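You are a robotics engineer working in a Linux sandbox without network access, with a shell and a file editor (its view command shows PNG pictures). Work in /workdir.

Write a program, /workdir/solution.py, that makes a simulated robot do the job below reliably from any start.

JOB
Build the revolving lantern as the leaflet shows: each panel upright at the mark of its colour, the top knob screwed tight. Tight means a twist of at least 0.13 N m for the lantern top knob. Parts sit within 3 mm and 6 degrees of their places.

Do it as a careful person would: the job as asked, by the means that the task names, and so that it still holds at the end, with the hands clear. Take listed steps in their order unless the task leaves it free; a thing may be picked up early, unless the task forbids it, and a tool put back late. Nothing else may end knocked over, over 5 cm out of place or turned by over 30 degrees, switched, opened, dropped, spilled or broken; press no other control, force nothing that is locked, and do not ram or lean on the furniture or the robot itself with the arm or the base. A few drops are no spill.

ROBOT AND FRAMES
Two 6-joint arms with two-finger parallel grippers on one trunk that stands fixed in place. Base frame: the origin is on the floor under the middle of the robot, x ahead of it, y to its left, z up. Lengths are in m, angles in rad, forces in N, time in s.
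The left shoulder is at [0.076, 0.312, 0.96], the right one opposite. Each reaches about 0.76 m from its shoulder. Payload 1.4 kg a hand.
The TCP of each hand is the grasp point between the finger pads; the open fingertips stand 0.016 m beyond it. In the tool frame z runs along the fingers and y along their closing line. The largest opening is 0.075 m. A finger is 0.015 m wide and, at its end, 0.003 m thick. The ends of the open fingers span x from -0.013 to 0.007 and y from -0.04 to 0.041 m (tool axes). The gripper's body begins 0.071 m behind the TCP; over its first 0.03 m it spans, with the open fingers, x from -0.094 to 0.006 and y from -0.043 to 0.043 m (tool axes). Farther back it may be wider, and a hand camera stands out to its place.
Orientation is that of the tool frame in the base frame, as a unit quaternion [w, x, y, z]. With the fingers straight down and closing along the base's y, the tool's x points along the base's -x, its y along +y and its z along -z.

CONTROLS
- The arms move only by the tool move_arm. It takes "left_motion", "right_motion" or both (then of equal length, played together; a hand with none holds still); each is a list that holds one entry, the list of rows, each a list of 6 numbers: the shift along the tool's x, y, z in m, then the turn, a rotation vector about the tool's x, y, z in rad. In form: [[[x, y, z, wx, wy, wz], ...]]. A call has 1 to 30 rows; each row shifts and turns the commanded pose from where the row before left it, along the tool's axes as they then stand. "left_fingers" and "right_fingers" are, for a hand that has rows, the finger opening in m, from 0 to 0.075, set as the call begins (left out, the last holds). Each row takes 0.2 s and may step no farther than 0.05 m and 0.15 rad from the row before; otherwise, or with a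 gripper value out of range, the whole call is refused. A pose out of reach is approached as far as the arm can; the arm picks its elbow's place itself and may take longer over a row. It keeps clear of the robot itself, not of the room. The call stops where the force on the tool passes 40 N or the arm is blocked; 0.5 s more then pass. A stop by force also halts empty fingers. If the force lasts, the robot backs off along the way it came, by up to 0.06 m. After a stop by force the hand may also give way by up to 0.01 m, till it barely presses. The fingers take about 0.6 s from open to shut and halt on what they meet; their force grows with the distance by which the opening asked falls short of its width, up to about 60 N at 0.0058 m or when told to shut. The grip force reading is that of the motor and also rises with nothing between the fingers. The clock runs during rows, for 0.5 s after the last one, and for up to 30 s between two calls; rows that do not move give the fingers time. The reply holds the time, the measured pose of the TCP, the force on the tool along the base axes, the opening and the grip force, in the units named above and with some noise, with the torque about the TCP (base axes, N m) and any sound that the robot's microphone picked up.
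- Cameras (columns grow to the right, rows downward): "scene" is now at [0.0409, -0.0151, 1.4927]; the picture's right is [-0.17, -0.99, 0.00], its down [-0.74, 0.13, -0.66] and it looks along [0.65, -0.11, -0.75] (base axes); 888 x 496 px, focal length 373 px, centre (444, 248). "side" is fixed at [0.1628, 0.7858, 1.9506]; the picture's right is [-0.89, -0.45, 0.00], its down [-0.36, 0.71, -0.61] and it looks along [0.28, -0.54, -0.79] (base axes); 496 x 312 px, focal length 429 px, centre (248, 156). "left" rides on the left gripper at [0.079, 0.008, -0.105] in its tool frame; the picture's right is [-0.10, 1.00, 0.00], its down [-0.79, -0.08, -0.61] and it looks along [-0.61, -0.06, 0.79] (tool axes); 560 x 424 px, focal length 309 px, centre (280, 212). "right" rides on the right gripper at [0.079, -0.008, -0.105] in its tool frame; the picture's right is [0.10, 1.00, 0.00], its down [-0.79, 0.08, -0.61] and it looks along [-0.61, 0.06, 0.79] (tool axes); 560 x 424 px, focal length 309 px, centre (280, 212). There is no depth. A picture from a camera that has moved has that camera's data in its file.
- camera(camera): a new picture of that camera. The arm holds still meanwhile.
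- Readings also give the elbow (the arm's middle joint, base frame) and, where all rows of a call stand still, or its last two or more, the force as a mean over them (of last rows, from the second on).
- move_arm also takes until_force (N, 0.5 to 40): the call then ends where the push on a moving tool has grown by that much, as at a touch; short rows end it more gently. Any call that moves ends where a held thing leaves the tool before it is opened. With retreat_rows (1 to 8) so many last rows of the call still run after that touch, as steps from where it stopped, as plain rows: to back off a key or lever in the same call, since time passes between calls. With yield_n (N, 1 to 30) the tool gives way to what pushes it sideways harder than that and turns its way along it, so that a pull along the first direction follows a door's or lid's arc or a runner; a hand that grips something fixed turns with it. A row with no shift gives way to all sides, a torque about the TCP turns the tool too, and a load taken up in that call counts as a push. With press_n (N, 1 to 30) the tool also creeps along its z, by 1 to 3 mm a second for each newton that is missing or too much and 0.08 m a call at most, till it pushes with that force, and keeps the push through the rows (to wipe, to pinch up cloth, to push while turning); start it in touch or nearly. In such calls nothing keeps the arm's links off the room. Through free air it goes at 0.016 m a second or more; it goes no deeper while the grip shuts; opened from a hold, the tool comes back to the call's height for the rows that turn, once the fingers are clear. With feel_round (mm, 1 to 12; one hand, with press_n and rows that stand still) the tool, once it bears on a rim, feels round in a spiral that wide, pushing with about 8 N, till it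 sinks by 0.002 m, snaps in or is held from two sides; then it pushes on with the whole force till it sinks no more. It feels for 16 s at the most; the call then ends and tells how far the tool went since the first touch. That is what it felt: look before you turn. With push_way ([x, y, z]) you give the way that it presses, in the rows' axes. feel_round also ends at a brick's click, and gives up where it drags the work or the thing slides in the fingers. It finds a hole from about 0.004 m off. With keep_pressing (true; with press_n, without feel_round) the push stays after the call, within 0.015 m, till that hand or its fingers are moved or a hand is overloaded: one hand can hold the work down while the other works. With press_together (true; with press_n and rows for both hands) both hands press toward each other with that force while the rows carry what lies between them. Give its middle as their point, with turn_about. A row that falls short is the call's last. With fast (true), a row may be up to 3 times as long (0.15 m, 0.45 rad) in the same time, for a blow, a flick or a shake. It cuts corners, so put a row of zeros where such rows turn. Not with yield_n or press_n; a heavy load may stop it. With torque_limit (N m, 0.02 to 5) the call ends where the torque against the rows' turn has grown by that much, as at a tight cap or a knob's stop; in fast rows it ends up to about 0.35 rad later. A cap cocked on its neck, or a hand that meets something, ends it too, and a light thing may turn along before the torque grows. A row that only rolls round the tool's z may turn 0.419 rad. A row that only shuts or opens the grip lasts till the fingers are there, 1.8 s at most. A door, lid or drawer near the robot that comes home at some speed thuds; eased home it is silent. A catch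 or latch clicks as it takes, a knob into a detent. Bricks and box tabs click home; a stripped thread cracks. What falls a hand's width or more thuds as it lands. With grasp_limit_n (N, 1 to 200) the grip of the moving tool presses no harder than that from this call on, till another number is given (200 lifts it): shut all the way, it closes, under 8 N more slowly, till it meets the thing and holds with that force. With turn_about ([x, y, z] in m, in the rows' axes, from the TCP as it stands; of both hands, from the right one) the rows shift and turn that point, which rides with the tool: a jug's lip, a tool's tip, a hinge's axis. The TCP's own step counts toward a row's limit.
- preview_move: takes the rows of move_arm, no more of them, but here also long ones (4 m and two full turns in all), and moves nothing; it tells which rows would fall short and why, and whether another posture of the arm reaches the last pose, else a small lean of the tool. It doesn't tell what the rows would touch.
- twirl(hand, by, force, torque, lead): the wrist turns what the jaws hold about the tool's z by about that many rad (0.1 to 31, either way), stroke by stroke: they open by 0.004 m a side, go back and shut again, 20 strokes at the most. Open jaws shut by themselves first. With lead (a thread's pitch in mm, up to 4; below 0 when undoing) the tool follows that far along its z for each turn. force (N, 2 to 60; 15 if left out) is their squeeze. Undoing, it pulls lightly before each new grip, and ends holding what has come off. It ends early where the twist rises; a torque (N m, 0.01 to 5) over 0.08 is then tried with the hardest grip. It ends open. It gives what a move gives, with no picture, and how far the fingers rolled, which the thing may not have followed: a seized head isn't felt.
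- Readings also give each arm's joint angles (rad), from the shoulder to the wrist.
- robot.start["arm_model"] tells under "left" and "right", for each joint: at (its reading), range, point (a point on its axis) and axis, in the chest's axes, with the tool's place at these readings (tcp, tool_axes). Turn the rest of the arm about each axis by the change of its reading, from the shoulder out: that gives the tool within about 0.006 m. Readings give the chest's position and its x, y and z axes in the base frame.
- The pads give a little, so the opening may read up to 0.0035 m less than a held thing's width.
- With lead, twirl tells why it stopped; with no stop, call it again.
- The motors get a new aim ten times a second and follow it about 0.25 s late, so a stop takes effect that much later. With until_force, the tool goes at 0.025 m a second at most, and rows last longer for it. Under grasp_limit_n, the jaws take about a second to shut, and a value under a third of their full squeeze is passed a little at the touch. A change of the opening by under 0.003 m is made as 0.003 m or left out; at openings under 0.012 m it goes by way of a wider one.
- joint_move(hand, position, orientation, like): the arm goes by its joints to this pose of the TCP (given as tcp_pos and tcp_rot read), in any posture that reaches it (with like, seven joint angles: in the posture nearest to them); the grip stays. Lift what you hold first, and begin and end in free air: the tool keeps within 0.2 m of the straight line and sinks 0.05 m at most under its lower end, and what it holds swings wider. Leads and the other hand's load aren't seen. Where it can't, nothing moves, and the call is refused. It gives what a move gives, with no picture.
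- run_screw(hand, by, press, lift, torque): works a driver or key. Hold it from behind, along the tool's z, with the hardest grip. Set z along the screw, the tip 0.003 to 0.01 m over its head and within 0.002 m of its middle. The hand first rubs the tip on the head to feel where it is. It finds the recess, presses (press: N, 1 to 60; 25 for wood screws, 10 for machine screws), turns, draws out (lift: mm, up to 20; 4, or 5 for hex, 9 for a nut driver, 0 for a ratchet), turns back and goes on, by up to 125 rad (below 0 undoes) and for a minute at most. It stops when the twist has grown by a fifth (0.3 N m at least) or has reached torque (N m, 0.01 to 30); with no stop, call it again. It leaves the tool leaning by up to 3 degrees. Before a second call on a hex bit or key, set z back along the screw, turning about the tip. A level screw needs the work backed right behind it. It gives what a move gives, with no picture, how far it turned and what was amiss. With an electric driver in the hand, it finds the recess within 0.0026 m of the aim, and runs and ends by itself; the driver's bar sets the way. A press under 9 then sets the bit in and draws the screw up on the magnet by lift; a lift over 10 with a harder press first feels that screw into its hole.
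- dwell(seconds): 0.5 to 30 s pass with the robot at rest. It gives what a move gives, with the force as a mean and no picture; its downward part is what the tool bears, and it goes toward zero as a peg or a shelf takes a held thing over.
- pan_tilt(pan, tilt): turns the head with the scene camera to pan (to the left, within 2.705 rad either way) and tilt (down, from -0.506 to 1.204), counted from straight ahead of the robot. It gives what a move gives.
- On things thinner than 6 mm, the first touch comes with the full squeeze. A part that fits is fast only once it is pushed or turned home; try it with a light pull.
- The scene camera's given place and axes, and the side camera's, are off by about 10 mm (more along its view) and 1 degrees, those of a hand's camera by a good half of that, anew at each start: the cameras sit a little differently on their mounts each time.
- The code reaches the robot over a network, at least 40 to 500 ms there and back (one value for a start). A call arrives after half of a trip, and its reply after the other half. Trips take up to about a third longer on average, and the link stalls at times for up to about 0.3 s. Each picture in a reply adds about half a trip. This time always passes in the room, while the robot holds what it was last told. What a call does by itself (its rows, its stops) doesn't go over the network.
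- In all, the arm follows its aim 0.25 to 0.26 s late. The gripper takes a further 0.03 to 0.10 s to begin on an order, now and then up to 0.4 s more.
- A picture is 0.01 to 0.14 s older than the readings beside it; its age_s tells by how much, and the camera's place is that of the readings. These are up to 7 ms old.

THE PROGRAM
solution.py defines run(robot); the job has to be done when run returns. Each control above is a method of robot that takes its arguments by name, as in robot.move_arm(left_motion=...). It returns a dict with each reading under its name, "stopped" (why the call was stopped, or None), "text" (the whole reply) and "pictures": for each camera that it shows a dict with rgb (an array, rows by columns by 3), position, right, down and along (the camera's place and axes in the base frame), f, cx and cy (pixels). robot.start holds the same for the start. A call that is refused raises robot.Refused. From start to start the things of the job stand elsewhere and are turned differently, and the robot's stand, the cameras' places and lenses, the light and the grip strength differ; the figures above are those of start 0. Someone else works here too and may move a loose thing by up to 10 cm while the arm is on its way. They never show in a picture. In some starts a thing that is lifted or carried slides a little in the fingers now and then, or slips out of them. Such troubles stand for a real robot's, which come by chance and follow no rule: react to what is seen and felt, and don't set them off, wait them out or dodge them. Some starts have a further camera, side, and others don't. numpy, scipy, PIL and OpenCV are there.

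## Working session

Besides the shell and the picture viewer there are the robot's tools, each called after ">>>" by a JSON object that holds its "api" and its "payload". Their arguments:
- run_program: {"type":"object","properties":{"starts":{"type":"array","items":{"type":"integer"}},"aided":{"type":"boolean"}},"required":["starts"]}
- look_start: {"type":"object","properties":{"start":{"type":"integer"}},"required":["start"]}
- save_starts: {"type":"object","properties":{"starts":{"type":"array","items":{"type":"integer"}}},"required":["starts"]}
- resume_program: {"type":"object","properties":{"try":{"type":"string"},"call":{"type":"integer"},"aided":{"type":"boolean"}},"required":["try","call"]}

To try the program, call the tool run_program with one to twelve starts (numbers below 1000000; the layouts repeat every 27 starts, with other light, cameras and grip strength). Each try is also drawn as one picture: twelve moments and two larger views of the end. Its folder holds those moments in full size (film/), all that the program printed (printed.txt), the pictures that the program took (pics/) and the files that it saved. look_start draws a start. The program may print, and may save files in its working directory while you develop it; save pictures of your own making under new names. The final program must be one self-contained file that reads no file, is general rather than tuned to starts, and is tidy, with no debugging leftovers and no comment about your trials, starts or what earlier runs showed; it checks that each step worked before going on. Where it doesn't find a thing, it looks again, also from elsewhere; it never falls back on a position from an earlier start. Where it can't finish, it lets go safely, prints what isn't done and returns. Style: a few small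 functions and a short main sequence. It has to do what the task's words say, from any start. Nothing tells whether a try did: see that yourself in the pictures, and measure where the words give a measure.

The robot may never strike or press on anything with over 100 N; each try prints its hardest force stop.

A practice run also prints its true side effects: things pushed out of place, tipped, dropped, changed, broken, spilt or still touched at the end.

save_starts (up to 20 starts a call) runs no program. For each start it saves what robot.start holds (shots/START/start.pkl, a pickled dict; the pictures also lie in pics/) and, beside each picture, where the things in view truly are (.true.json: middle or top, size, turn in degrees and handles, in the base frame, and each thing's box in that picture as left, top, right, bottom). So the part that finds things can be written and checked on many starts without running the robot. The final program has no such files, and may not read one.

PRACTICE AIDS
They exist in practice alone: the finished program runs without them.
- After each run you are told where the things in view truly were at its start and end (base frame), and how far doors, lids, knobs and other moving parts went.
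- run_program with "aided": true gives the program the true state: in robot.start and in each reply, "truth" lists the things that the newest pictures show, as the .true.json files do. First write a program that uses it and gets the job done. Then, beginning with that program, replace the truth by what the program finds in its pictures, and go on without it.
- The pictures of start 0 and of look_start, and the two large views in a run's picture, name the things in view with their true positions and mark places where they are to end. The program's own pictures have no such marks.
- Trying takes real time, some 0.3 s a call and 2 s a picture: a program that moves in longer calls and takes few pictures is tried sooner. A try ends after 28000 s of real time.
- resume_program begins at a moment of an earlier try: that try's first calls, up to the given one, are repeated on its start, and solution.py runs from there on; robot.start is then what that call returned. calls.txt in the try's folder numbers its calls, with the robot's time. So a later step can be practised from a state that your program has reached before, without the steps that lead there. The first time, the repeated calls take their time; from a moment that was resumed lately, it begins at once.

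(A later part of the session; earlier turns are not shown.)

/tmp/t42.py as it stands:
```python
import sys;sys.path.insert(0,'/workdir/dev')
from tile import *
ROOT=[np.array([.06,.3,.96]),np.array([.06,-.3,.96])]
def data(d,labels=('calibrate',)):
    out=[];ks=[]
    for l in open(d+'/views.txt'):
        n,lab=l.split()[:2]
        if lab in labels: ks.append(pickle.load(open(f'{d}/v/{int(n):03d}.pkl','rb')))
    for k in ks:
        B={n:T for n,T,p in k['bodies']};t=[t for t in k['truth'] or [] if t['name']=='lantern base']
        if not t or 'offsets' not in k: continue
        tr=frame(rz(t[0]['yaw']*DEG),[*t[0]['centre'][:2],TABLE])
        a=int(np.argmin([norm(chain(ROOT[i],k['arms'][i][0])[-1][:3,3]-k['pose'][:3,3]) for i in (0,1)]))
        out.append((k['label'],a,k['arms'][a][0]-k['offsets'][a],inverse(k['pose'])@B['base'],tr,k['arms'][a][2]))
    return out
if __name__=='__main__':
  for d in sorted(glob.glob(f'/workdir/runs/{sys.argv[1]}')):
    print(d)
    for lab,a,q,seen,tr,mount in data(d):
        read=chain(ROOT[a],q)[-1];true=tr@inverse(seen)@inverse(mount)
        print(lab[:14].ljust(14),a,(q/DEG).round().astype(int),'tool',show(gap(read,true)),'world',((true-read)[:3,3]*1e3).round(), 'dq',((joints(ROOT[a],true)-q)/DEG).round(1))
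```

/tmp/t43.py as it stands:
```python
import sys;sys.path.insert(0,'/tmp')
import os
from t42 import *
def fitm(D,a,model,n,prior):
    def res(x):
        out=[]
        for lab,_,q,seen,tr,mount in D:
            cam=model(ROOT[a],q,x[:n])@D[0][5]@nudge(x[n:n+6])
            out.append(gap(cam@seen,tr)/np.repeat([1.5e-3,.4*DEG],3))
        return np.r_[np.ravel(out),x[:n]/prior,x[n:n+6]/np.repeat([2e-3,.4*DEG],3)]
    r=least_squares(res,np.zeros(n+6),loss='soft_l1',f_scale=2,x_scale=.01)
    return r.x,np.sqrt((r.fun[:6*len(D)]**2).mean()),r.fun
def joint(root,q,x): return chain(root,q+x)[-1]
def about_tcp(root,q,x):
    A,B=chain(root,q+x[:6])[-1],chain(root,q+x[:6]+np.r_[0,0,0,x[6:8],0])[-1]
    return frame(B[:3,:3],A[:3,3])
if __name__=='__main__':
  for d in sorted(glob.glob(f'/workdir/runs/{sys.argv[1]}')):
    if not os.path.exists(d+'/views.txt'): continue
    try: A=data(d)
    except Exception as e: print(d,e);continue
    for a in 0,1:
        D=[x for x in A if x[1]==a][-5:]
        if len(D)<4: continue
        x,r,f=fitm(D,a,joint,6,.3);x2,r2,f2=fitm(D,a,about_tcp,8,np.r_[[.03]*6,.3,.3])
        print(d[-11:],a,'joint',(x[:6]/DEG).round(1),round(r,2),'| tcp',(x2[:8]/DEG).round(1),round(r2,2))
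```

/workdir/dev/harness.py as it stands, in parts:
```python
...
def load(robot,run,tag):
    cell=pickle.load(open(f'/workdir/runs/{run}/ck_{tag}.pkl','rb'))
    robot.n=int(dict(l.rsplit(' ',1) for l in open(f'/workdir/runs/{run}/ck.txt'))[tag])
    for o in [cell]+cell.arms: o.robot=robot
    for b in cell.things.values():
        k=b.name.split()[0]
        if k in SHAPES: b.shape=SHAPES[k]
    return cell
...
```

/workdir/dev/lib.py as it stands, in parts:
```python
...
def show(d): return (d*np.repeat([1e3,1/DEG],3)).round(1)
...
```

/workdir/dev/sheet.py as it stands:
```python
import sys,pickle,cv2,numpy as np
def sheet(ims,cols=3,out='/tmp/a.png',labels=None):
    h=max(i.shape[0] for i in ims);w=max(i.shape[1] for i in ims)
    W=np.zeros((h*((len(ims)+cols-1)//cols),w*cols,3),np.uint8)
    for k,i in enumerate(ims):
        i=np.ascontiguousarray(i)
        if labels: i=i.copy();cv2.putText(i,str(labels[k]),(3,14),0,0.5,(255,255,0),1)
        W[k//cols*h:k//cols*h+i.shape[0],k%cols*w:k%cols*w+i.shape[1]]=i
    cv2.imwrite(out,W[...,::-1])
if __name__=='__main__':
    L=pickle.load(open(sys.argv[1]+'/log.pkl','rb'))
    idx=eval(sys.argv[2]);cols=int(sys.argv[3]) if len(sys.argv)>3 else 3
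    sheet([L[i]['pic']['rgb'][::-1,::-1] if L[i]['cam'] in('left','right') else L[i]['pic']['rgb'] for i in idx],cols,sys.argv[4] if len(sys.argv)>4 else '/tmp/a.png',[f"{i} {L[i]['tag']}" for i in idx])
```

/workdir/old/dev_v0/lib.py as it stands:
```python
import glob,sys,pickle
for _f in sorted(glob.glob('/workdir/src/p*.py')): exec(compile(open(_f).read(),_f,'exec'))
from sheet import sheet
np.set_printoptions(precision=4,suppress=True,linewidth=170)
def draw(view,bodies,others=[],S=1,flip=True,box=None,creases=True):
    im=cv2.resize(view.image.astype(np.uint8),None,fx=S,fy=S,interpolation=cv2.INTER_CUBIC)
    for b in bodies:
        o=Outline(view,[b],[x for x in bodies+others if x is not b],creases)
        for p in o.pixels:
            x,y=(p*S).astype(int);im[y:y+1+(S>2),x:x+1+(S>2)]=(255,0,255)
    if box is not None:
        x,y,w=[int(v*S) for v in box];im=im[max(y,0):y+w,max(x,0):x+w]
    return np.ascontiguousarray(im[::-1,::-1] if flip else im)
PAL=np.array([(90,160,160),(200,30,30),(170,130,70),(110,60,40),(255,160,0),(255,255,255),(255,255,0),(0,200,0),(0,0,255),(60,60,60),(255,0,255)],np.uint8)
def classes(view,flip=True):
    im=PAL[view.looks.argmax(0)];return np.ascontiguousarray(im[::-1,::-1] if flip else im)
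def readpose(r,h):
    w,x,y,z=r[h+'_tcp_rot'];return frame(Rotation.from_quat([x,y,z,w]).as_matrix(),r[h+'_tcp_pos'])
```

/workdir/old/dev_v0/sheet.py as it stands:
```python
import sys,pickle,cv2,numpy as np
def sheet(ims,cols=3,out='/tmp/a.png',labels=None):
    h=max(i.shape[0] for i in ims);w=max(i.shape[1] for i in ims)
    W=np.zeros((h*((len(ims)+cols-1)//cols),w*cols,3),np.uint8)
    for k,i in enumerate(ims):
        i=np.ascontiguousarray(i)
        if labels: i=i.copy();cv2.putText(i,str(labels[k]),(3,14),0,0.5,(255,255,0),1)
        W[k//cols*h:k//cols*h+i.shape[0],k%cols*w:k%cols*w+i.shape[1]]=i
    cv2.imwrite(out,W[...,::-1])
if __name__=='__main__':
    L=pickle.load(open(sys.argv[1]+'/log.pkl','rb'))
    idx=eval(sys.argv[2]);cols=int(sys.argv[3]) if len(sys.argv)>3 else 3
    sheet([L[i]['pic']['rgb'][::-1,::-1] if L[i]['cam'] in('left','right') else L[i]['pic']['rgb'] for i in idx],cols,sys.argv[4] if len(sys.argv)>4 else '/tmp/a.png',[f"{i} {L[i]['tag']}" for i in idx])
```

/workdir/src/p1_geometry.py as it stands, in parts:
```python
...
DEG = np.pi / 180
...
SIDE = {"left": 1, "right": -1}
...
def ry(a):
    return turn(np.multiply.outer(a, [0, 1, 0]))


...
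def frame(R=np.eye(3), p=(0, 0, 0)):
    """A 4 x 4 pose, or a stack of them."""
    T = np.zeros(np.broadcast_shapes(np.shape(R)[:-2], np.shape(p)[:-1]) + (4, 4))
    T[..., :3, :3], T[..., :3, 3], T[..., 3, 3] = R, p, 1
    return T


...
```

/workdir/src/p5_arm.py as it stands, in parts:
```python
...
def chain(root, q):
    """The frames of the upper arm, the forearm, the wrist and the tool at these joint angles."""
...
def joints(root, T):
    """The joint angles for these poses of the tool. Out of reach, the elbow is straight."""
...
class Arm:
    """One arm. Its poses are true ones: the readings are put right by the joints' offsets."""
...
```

View /tmp/a.jpg

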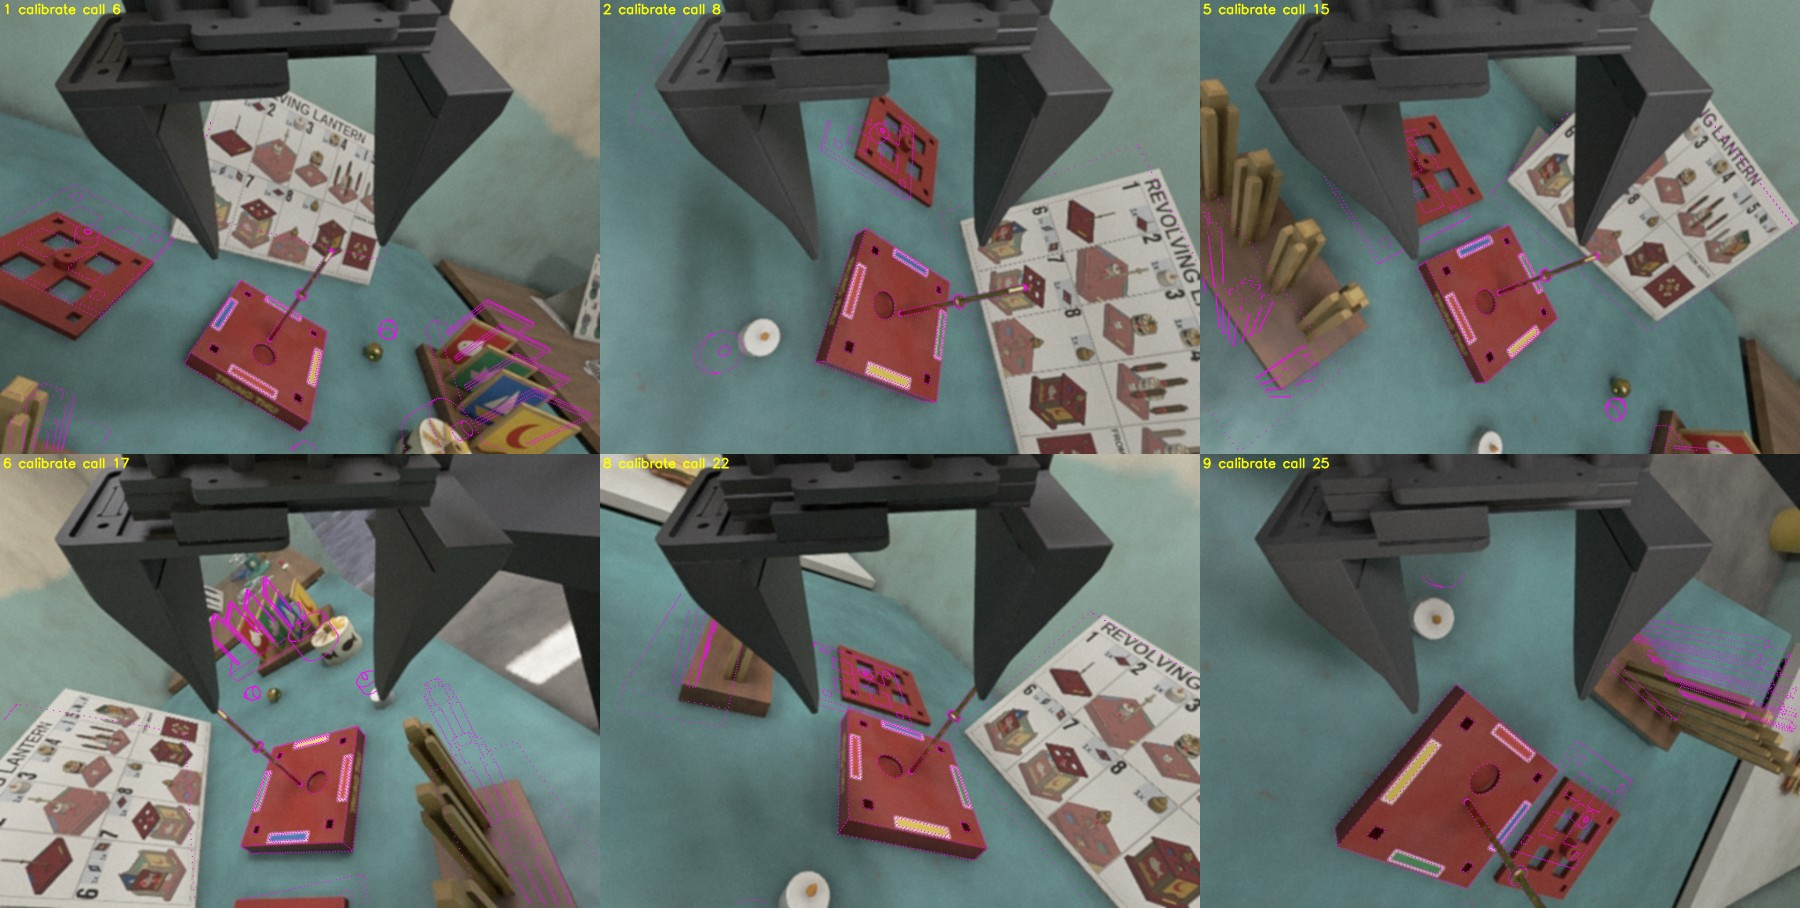

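```bash
cd /workdir/dev; cat > /tmp/t45.py <<'EOF'
import sys;sys.path.insert(0,'/workdir/dev')
from lib import *
for s in range(30):
    r=pickle.load(open(f'/workdir/shots/{s}/start.pkl','rb'));row=[]
    for name in SIDE:
        swing, shoulder, _, elbow, pitch, side, roll = r[f"{name}_joint angles"];g=SIDE[name]
        T=chain(np.array([.06,.3*g,.96]),np.array([-g*swing,shoulder,elbow,pitch,g*(side-np.pi/2),-g*roll]))[-1]
        row+=[((r[f'{name}_tcp_pos']-T[:3,3])*1e3).round(1),np.array(r['arm_model'][name][0]['point'] if isinstance(r['arm_model'][name],list) else r['arm_model'][name]['joints'][0]['point'])]
    print(s,*row,r.get('chest position'))
print(r['arm_model']['left']);print(r.keys())
EOF
python3 /tmp/t45.py; ls /workdir/runs/030_start37; head -c 1500 /workdir/runs/030_start37/calls.txt
```

```text
calls.txt
film
film.png
log.txt
pics
printed.txt
solution.py
v
views.txt
1 3.4 s move_arm
2 6.5 s move_arm
3 7.7 s pan_tilt
4 7.9 s camera
5 21.2 s move_arm
6 21.4 s camera
7 25.7 s move_arm
8 25.9 s camera
9 33.2 s move_arm
10 34.1 s move_arm
11 34.3 s camera
12 41.0 s move_arm
13 41.2 s camera
14 53.0 s move_arm
15 53.2 s camera
16 59.9 s move_arm
17 60.1 s camera
18 64.2 s move_arm
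19 64.4 s camera
20 71.6 s move_arm
21 72.5 s move_arm
22 72.7 s camera
23 79.9 s move_arm
24 83.2 s move_arm
25 83.4 s camera
26 90.7 s move_arm
27 95.4 s move_arm
28 95.6 s camera
29 102.0 s move_arm
30 102.2 s camera
31 109.9 s move_arm
32 112.0 s move_arm
33 112.2 s camera
34 117.3 s move_arm
35 117.5 s camera
36 125.6 s move_arm
37 126.9 s move_arm
38 127.1 s camera
39 134.2 s move_arm
40 134.4 s camera
41 135.1 s camera
42 144.1 s move_arm
43 144.4 s camera
44 149.2 s move_arm
45 151.8 s move_arm
46 151.9 s camera
47 161.2 s move_arm
48 163.3 s move_arm
49 163.5 s camera
50 171.4 s move_arm
51 172.6 s move_arm
52 176.9 s move_arm
53 177.1 s camera
54 181.6 s move_arm
55 185.7 s move_arm
56 185.9 s camera
57 189.7 s move_arm
58 189.8 s camera
59 194.8 s move_arm
60 195.0 s camera
61 199.6 s move_arm
62 199.8 s camera
63 201.7 s camera
64 207.5 s move_arm
65 207.7 s camera
66 209.1 s move_arm
67 211.5 s move_arm
68 213.2 s move_arm
69 214.9 s move_arm
70 216.2 s move_arm
71 217.3 s move_arm
72 223.0 s move_arm
73 224.9 s move_arm
74 226.6 s move_arm
75 227.8 s move_arm
76 228.9 s move_arm
77 230.4 s move_arm
78 234.5 s move_arm
79 234.7 s camera
80 240.4 s move_aTraceback (most recent call last):
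  File "/tmp/t45.py", line 8, in <module>
    row+=[((r[f'{name}_tcp_pos']-T[:3,3])*1e3).round(1),np.array(r['arm_model'][name][0]['point'] if isinstance(r['arm_model'][name],list) else r['arm_model'][name]['joints'][0]['point'])]
                                                                                                                                                ~~~~~~~~~~~~~~~~~~~~^^^^^^^^^^
KeyError: 'joints'
```

```bash
cd /workdir/dev; cat > /tmp/t45.py <<'EOF'
import sys;sys.path.insert(0,'/workdir/dev')
from lib import *
for s in range(30):
    r=pickle.load(open(f'/workdir/shots/{s}/start.pkl','rb'));row=[]
    for name in SIDE:
        swing, shoulder, _, elbow, pitch, side, roll = r[f"{name}_joint angles"];g=SIDE[name]
        T=chain(np.array([.06,.3*g,.96]),np.array([-g*swing,shoulder,elbow,pitch,g*(side-np.pi/2),-g*roll]))[-1]
        row+=[((r[f'{name}_tcp_pos']-T[:3,3])*1e3).round(1)]
    print(s,*row,r.get('chest position'))
print(r['arm_model']['left']);print(r.keys())
EOF
python3 /tmp/t45.py
```

```text
0 [-0.3 -0.1 -0.1] [-0.2  0.2 -0.2] [-0.0, 0.0001, 0.9599]
1 [ 0.   0.4 -0.2] [ 0.2 -0.3  0. ] [-0.0002, 0.0001, 0.9601]
2 [ 0.2 -0.1  0.1] [ 0.1  0.3 -0. ] [-0.0001, -0.0, 0.9602]
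3 [-0.3 -0.2 -0.2] [0.  0.2 0.1] [-0.0, -0.0001, 0.9601]
4 [ 0.  -0.2 -0.3] [-0.3  0.1 -0.2] [-0.0001, -0.0, 0.9599]
5 [ 0.1 -0.2  0.1] [ 0.  -0.  -0.4] [0.0, 0.0001, 0.96]
6 [ 0.4 -0.3  0.1] [-0.4  0.1 -0.3] [0.0, -0.0001, 0.9599]
7 [ 0.1 -0.  -0.1] [0.  0.4 0. ] [0.0002, 0.0, 0.9599]
8 [-0.2 -0.  -0.1] [ 0.3  0.5 -0.2] [0.0001, -0.0, 0.96]
9 [-0.2 -0.2 -0.1] [ 0.1 -0.2  0.1] [0.0, 0.0, 0.9601]
10 [-0.1 -0.1  0.1] [ 0.2 -0.2 -0.2] [0.0001, -0.0, 0.96]
11 [-0.1  0.1  0.4] [0.1 0.2 0.4] [0.0, 0.0, 0.9599]
12 [-0.1  0.4  0.2] [-0.2 -0.2 -0.1] [0.0001, 0.0, 0.96]
13 [-0.4  0.3  0.1] [-0.2  0.3  0.1] [-0.0002, 0.0001, 0.96]
14 [-0.3 -0.  -0.2] [0.  0.1 0.2] [-0.0001, 0.0002, 0.96]
15 [ 0.   0.4 -0.4] [ 0.2 -0.3 -0.3] [-0.0, -0.0003, 0.96]
16 [-0.1 -0.4  0.1] [-0.1  0.1 -0.1] [-0.0, 0.0, 0.96]
17 [-0.5 -0.1 -0.2] [ 0.  -0.1 -0.2] [0.0003, -0.0002, 0.9601]
18 [ 0.3 -0.3 -0.1] [-0.1 -0.  -0.1] [0.0001, 0.0001, 0.9599]
19 [0.1 0.2 0. ] [-0.2 -0.3 -0.2] [-0.0001, 0.0001, 0.96]
20 [ 0.2  0.2 -0.3] [0.4 0.3 0.5] [0.0, -0.0, 0.96]
21 [-0.   0.  -0.1] [-0.1 -0.2  0.2] [0.0001, -0.0, 0.96]
22 [-0.2 -0.2 -0.4] [ 0.2 -0.5  0.1] [-0.0002, 0.0, 0.9599]
23 [-0.   0.1 -0.2] [-0.3 -0.2 -0.2] [0.0001, 0.0, 0.9601]
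24 [-0.   0.  -0.3] [ 0.1  0.1 -0.5] [-0.0001, -0.0001, 0.96]
25 [ 0.2  0.  -0.1] [-0.1  0.   0.3] [0.0, -0.0, 0.9602]
26 [-0.5 -0.2 -0.1] [-0.1 -0.   0.1] [0.0002, 0.0, 0.9599]
27 [-0.7  0.2 -0.1] [0.3 0.4 0. ] [-0.0001, -0.0, 0.96]
28 [-0.2  0.  -0.2] [ 0.2 -0.4  0.3] [-0.0001, -0.0001, 0.9602]
29 [-0.3 -0.2  0.2] [-0.1  0.   0. ] [0.0001, -0.0002, 0.9599]
{'at': [0.17, 0.08465, 0.0, 1.79926, 1.25507, 1.57237, 0.17034], 'range': [[-2.58309, 3.01942], [-1.53589, 2.05949], [0.0, 0.0], [0.03491, 3.05433], [-1.53589, 1.53589], [0.03491, 3.10669], [-2.05949, 2.05949]], 'point': [[0.06, 0.3, -0.0409], [0.0797, 0.2966, 0.0], [0.0797, 0.2966, 0.0], [0.1017, 0.2928, 0.2631], [0.3496, 0.2503, 0.2447], [0.3888, 0.2436, 0.1708], [0.3499, 0.2503, 0.1354]], 'axis': [[0.0, 0.0, -1.0], [0.1692, 0.9856, 0.0], [0.0, 0.0, 0.0], [0.1692, 0.9856, 0.0], [0.1692, 0.9856, 0.0], [0.9856, -0.1692, 0.0026], [-0.0029, -0.0011, 1.0]], 'slides': [False, False, False, False, False, False, False], 'tcp': [0.3063, 0.2504, 0.0042], 'tool_axes': [[-1.0, -0.0004, -0.0029], [-0.0004, 1.0, 0.0011], [0.0029, 0.0011, -1.0]]}
dict_keys(['stopped', 'text', 'time_s', 'left_tcp_pos', 'left_tcp_rot', 'left_contact_force', 'left_ft_torque', 'left_gripper_width', 'left_finger_force', 'left_joint angles', 'left_elbow', 'right_tcp_pos', 'right_tcp_rot', 'right_contact_force', 'right_ft_torque', 'right_gripper_width', 'right_finger_force', 'right_joint angles', 'right_elbow', 'chest position', 'chest axes', 'head pan, tilt', 'pictures', 'arm_model'])
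```

```bash
cd /workdir/dev; cat > /tmp/t46.py <<'EOF'
import sys;sys.path.insert(0,'/tmp')
from t43 import *
def free(root,q,x): return chain(root+x[6:9],q+x[:6])[-1]
for d in sorted(glob.glob('/workdir/runs/030*')):
    A=data(d)
    if d.endswith('37'): A.pop(2)
    for a in 0,1:
        D=[x for x in A if x[1]==a]
        x,r,f=fitm(D,a,free,9,np.r_[.004,.004,.004,.3,.3,.3,.1,.1,.1])
        x1,r1,f1=fitm(D,a,free,9,np.r_[.3,.3,.3,.3,.3,.3,.1,.1,.1])
        q0=joints(ROOT[a],frame(ry(np.pi),ROOT[a]+[.3,0,-.05]))
        pred=(chain(ROOT[a],q0)[-1]-chain(ROOT[a],q0+x[:6])[-1])[:3,3]
        print(d[-7:],a,(x[:6]/DEG).round(1),'root',(x[6:9]*1e3).round(1),'pred',(pred*1e3).round(1),'mount',show(x[9:]),round(r,2),'| free',(x1[:3]/DEG).round(1),round(r1,2))
EOF
python3 /tmp/t46.py
```

```text
start32 0 [-0.3 -0.   0.1 -0.4  3.1  0.9] root [-4.6 -6.6 -1.7] pred [-1.6 -8.1  0.1] mount [ 0.1  0.3 -1.5  0.   0.1  0. ] 0.51 | free [-0.8 -0.1  0.4] 0.4
start32 1 [ 0.3 -0.  -0.   1.5 -2.4 -1.4] root [ 1.7  3.7 -3.6] pred [ 6.   6.7 -1.7] mount [-0.2  1.1 -2.4 -0.   0.1  0.1] 0.52 | free [ 0.7  0.1 -0.1] 0.45
start37 0 [ 0.1 -0.1 -0.  -7.  -0.2  0.6] root [-31.7   3.3   1.9] pred [-29.9  -0.6   3.1] mount [ 0.6 -0.4 -1.6 -0.1 -0.1 -0.1] 0.64 | free [ 0.3 -0.2 -0.1] 0.63
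start37 1 [-0.1  0.2  0.2 -1.5  0.   2.4] root [-5.3 -4.5 -0.5] pred [-4.9 -1.4  2.8] mount [ 0.3  0.  -1.1 -0.   0.1  0.1] 0.65 | free [-0.1  0.3  0.8] 0.56
start39 0 [ 0.   0.1 -0.   3.   2.5 -1.7] root [ 7.5 -0.6 -5.6] pred [12.4 -6.2 -2.3] mount [-0.5  0.2 -0.8 -0.  -0.1 -0. ] 0.56 | free [ 0.1  0.5 -0.4] 0.52
start39 1 [-0.3  0.1  0.  -0.9  0.1  0.4] root [-3.8 -1.3  0.2] pred [-3.6  1.2  1.3] mount [ 1.2 -0.3 -1.1  0.1  0.1 -0. ] 0.81 | free [-1.   0.3  1. ] 0.69
start43 0 [ 0.1 -0.   0.1 -1.8  1.2  2.8] root [-10.2  -2.5   1.6] pred [-7.2 -6.1  1.5] mount [-0.  -0.   1.3  0.1 -0.1 -0.1] 0.78 | free [ 0.2 -0.2  1. ] 0.74
start43 1 [-0.2  0.  -0.   0.6  1.5 -0.3] root [ 0.8 -5.2 -1.3] pred [ 2.4 -3.  -0.3] mount [-0.6  0.2 -0.3  0.  -0.   0. ] 0.54 | free [-0.6  0.1 -0.1] 0.49
```

```bash
cd /workdir/dev; cat > /tmp/t47.py <<'EOF'
import sys;sys.path.insert(0,'/workdir/dev')
from lib import *
for s in (0,27,1,28,2,29,5,10,12,16):
    r=pickle.load(open(f'/workdir/shots/{s}/start.pkl','rb'));print(s,r['left_joint angles'],r['right_joint angles'])
EOF
python3 /tmp/t47.py; grep -n "root" ../src/*.py | grep -v p5_arm | cut -c1-140
```

```text
0 [-0.668, 0.072, 0.0, 1.82, 1.237, 1.583, -0.667] [-0.494, 0.101, 0.0, 1.785, 1.246, 1.58, -0.492]
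27 [0.316, 0.286, 0.0, 1.56, 1.295, 1.566, 0.316] [-0.494, 0.099, 0.0, 1.791, 1.248, 1.58, -0.49]
1 [0.426, 0.075, 0.0, 1.625, 1.436, 1.574, 0.424] [0.583, 0.347, 0.0, 1.484, 1.312, 1.574, 0.579]
28 [0.267, 0.215, 0.0, 1.653, 1.267, 1.567, 0.267] [0.545, 0.278, 0.0, 1.573, 1.293, 1.576, 0.541]
2 [0.272, 0.223, 0.0, 1.639, 1.278, 1.571, 0.272] [-0.374, 0.105, 0.0, 1.787, 1.25, 1.581, -0.372]
29 [0.169, 0.086, 0.0, 1.799, 1.255, 1.573, 0.171] [-0.372, 0.103, 0.0, 1.792, 1.251, 1.58, -0.372]
5 [-0.646, 0.087, 0.0, 1.593, 1.447, 1.573, -0.644] [-0.513, 0.08, 0.0, 1.717, 1.337, 1.58, -0.511]
10 [-0.565, 0.087, 0.0, 1.794, 1.251, 1.581, -0.559] [-0.588, 0.082, 0.0, 1.679, 1.375, 1.585, -0.585]
12 [0.688, 0.133, 0.0, 1.538, 1.466, 1.573, 0.686] [0.511, 0.225, 0.0, 1.52, 1.398, 1.566, 0.51]
16 [-0.656, 0.073, 0.0, 1.82, 1.237, 1.587, -0.651] [-0.508, 0.098, 0.0, 1.681, 1.354, 1.574, -0.506]
../src/p3_parts.py:37:    root = [(7.95, 20.69, -48), (-60.48, 2.38, -48), (7.95, 3, -48)]
../src/p3_parts.py:38:    return Shape([("grey", np.array(points) * [1, side, 1] * MM) for points in ([a, b, c, d, e, f], [d, e, f] + root)]
../src/p6_cell.py:59:        return min(self.arms, key=lambda arm: norm(arm.root - body.middle))
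../src/p6_cell.py:80:                self.travel(other, chain(other.root, other.parking)[-1], 0.025)
../src/p6_cell.py:88:        T = T[(arm.leeway(T) > 0.1) & (norm(T[:, :2, 3] - arm.root[:2]) > 0.2) & (T[:, 0, 3] > 0.18)]
../src/p6_cell.py:92:                free = np.vstack([free, batch[arm.clearance(joints(arm.root, batch), obstacles, margin) >= margin]])
../src/p6_cell.py:167:    arms = sorted((arm for arm in cell.arms if not arm.held), key=lambda arm: norm(arm.root - body.middle))
../src/p6_cell.py:174:            cost += (-0.1 if attempt else 0.1) * norm(joints(arm.root, poses) - arm.q)
../src/p6_cell.py:235:    roots, guess = np.array([arm.root for arm in cell.arms]), cell.things["base"].pose
../src/p6_cell.py:244:        cameras = chain(roots[hands], angles + offsets[hands])[-1] @ placed[hands]
../src/p6_cell.py:269:    q = joints(arm.root, poses) * [2, 2, 2, 1, 1, 0.6]
../src/p6_cell.py:270:    chosen, tour = [np.argmin(norm(joints(arm.root, poses) - arm.q))], []
../src/p7_handling.py:89:            q = joints(arm.root, stations(T, rise))
../src/p7_handling.py:221:        cost += 4 * norm(eyes) + 0.15 * norm(joints(watcher.root, poses) - watcher.q)
../src/p8_job.py:44:    reach = np.min([norm(T[..., :2, 3] - arm.root[:2]) for arm in cell.arms], axis=0)
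../src/p8_job.py:120:    spots = spots[np.abs(norm(spots - arm.root[:2]) - 0.36) < 0.1]
../src/p8_job.py:134:    areas = [(arm, rests(cell, part, arm)) for arm in sorted(cell.arms, key=lambda arm: norm(arm.root[:2] - spot))]
../src/p8_job.py:136:        goals = [resting(part.shape, rz(heading(spot - arm.root[:2])) @ R, spot) for spot in spots for R in turns]
../src/p9_main.py:14:    poses = poses[np.argsort(joints(arm.root, poses)[:, 5])]
```

>>> {"api": "save_starts", "payload": {"starts": [37,32,39,43]}}

```text
shots/37: start.pkl, pics/000_scene.true.json, pics/000_right.true.json, pics/000_left.true.json, pics/000_side.true.json
shots/32: start.pkl, pics/000_scene.true.json, pics/000_right.true.json, pics/000_left.true.json, pics/000_side.true.json
shots/39: start.pkl, pics/000_scene.true.json, pics/000_right.true.json, pics/000_left.true.json, pics/000_side.true.json
shots/43: start.pkl, pics/000_scene.true.json, pics/000_right.true.json, pics/000_left.true.json, pics/000_side.true.json
```

```bash
cd /workdir/dev; cat > /tmp/t46.py <<'EOF'
import sys;sys.path.insert(0,'/tmp')
from t43 import *
def free(root,q,x): return chain(root+x[6:9],q+x[:6])[-1]
for d in sorted(glob.glob('/workdir/runs/030*')):
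    A=data(d);st=pickle.load(open(f'/workdir/shots/{d[-2:]}/start.pkl','rb'))
    if d.endswith('37'): A.pop(2)
    for a in 0,1:
        D=[x for x in A if x[1]==a]
        x,r,f=fitm(D,a,free,9,np.r_[.002,.002,.002,.3,.3,.3,.1,.1,.1])
        row=[]
        for q0 in joints(ROOT[a],frame(ry(np.pi),ROOT[a]+[.3,0,-.05])),Arm(type('R',(),dict(start=st)),list(SIDE)[a]).q:
            row+=[round(q0[0]/DEG),((x[6:9]-(chain(ROOT[a],q0)[-1]-chain(ROOT[a],q0+x[:6])[-1])[:3,3])*1e3).round(1)]
        print(d[-7:],a,(x[:6]/DEG).round(1),'root',(x[6:9]*1e3).round(1),*row,round(r,2))
EOF
python3 /tmp/t46.py
```

```text
start32 0 [-0.1 -0.   0.  -0.4  3.   1.1] root [-5.5 -7.9 -1.7] 0 [-3.8  1.3 -1.8] 37 [-9.1  0.6 -0.2] 0.58
start32 1 [ 0.1 -0.  -0.   1.5 -2.4 -1.5] root [ 0.8  4.9 -3.4] 0 [-5.2 -2.7 -1.9] -29 [-7.6  1.  -1.1] 0.59
start37 0 [ 0.1 -0.  -0.  -7.1 -0.2  0.5] root [-31.4   4.    2.3] 0 [-1.4  4.1 -1.2] 32 [-6.  20.1 -0.1] 0.66
start37 1 [-0.   0.1  0.1 -1.2  0.   2.4] root [-5.2 -5.  -1.9] 0 [-0.4 -3.3 -3.3] -34 [-1.2 -6.  -3.2] 0.72
start39 0 [ 0.   0.  -0.   3.   2.5 -1.7] root [ 7.8 -0.6 -6. ] 0 [-4.8  5.5 -3.3] -31 [ 0.8 11.  -4.8] 0.57
start39 1 [-0.1  0.   0.  -0.9  0.1  0.6] root [-3.2 -2.7 -0.2] 0 [ 0.4 -2.5 -1.1] 31 [ 0.1 -0.6 -0.9] 0.89
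start43 0 [ 0.   0.   0.  -1.8  1.2  2.8] root [-10.1  -2.1   1.3] 0 [-2.7  3.8  0.1] 38 [-6.6  7.4  1.1] 0.79
start43 1 [-0.1  0.   0.   0.6  1.4 -0.2] root [ 1.5 -6.  -1.4] 0 [-1.  -2.5 -1. ] -29 [ 1.1 -1.7 -1.6] 0.58
```

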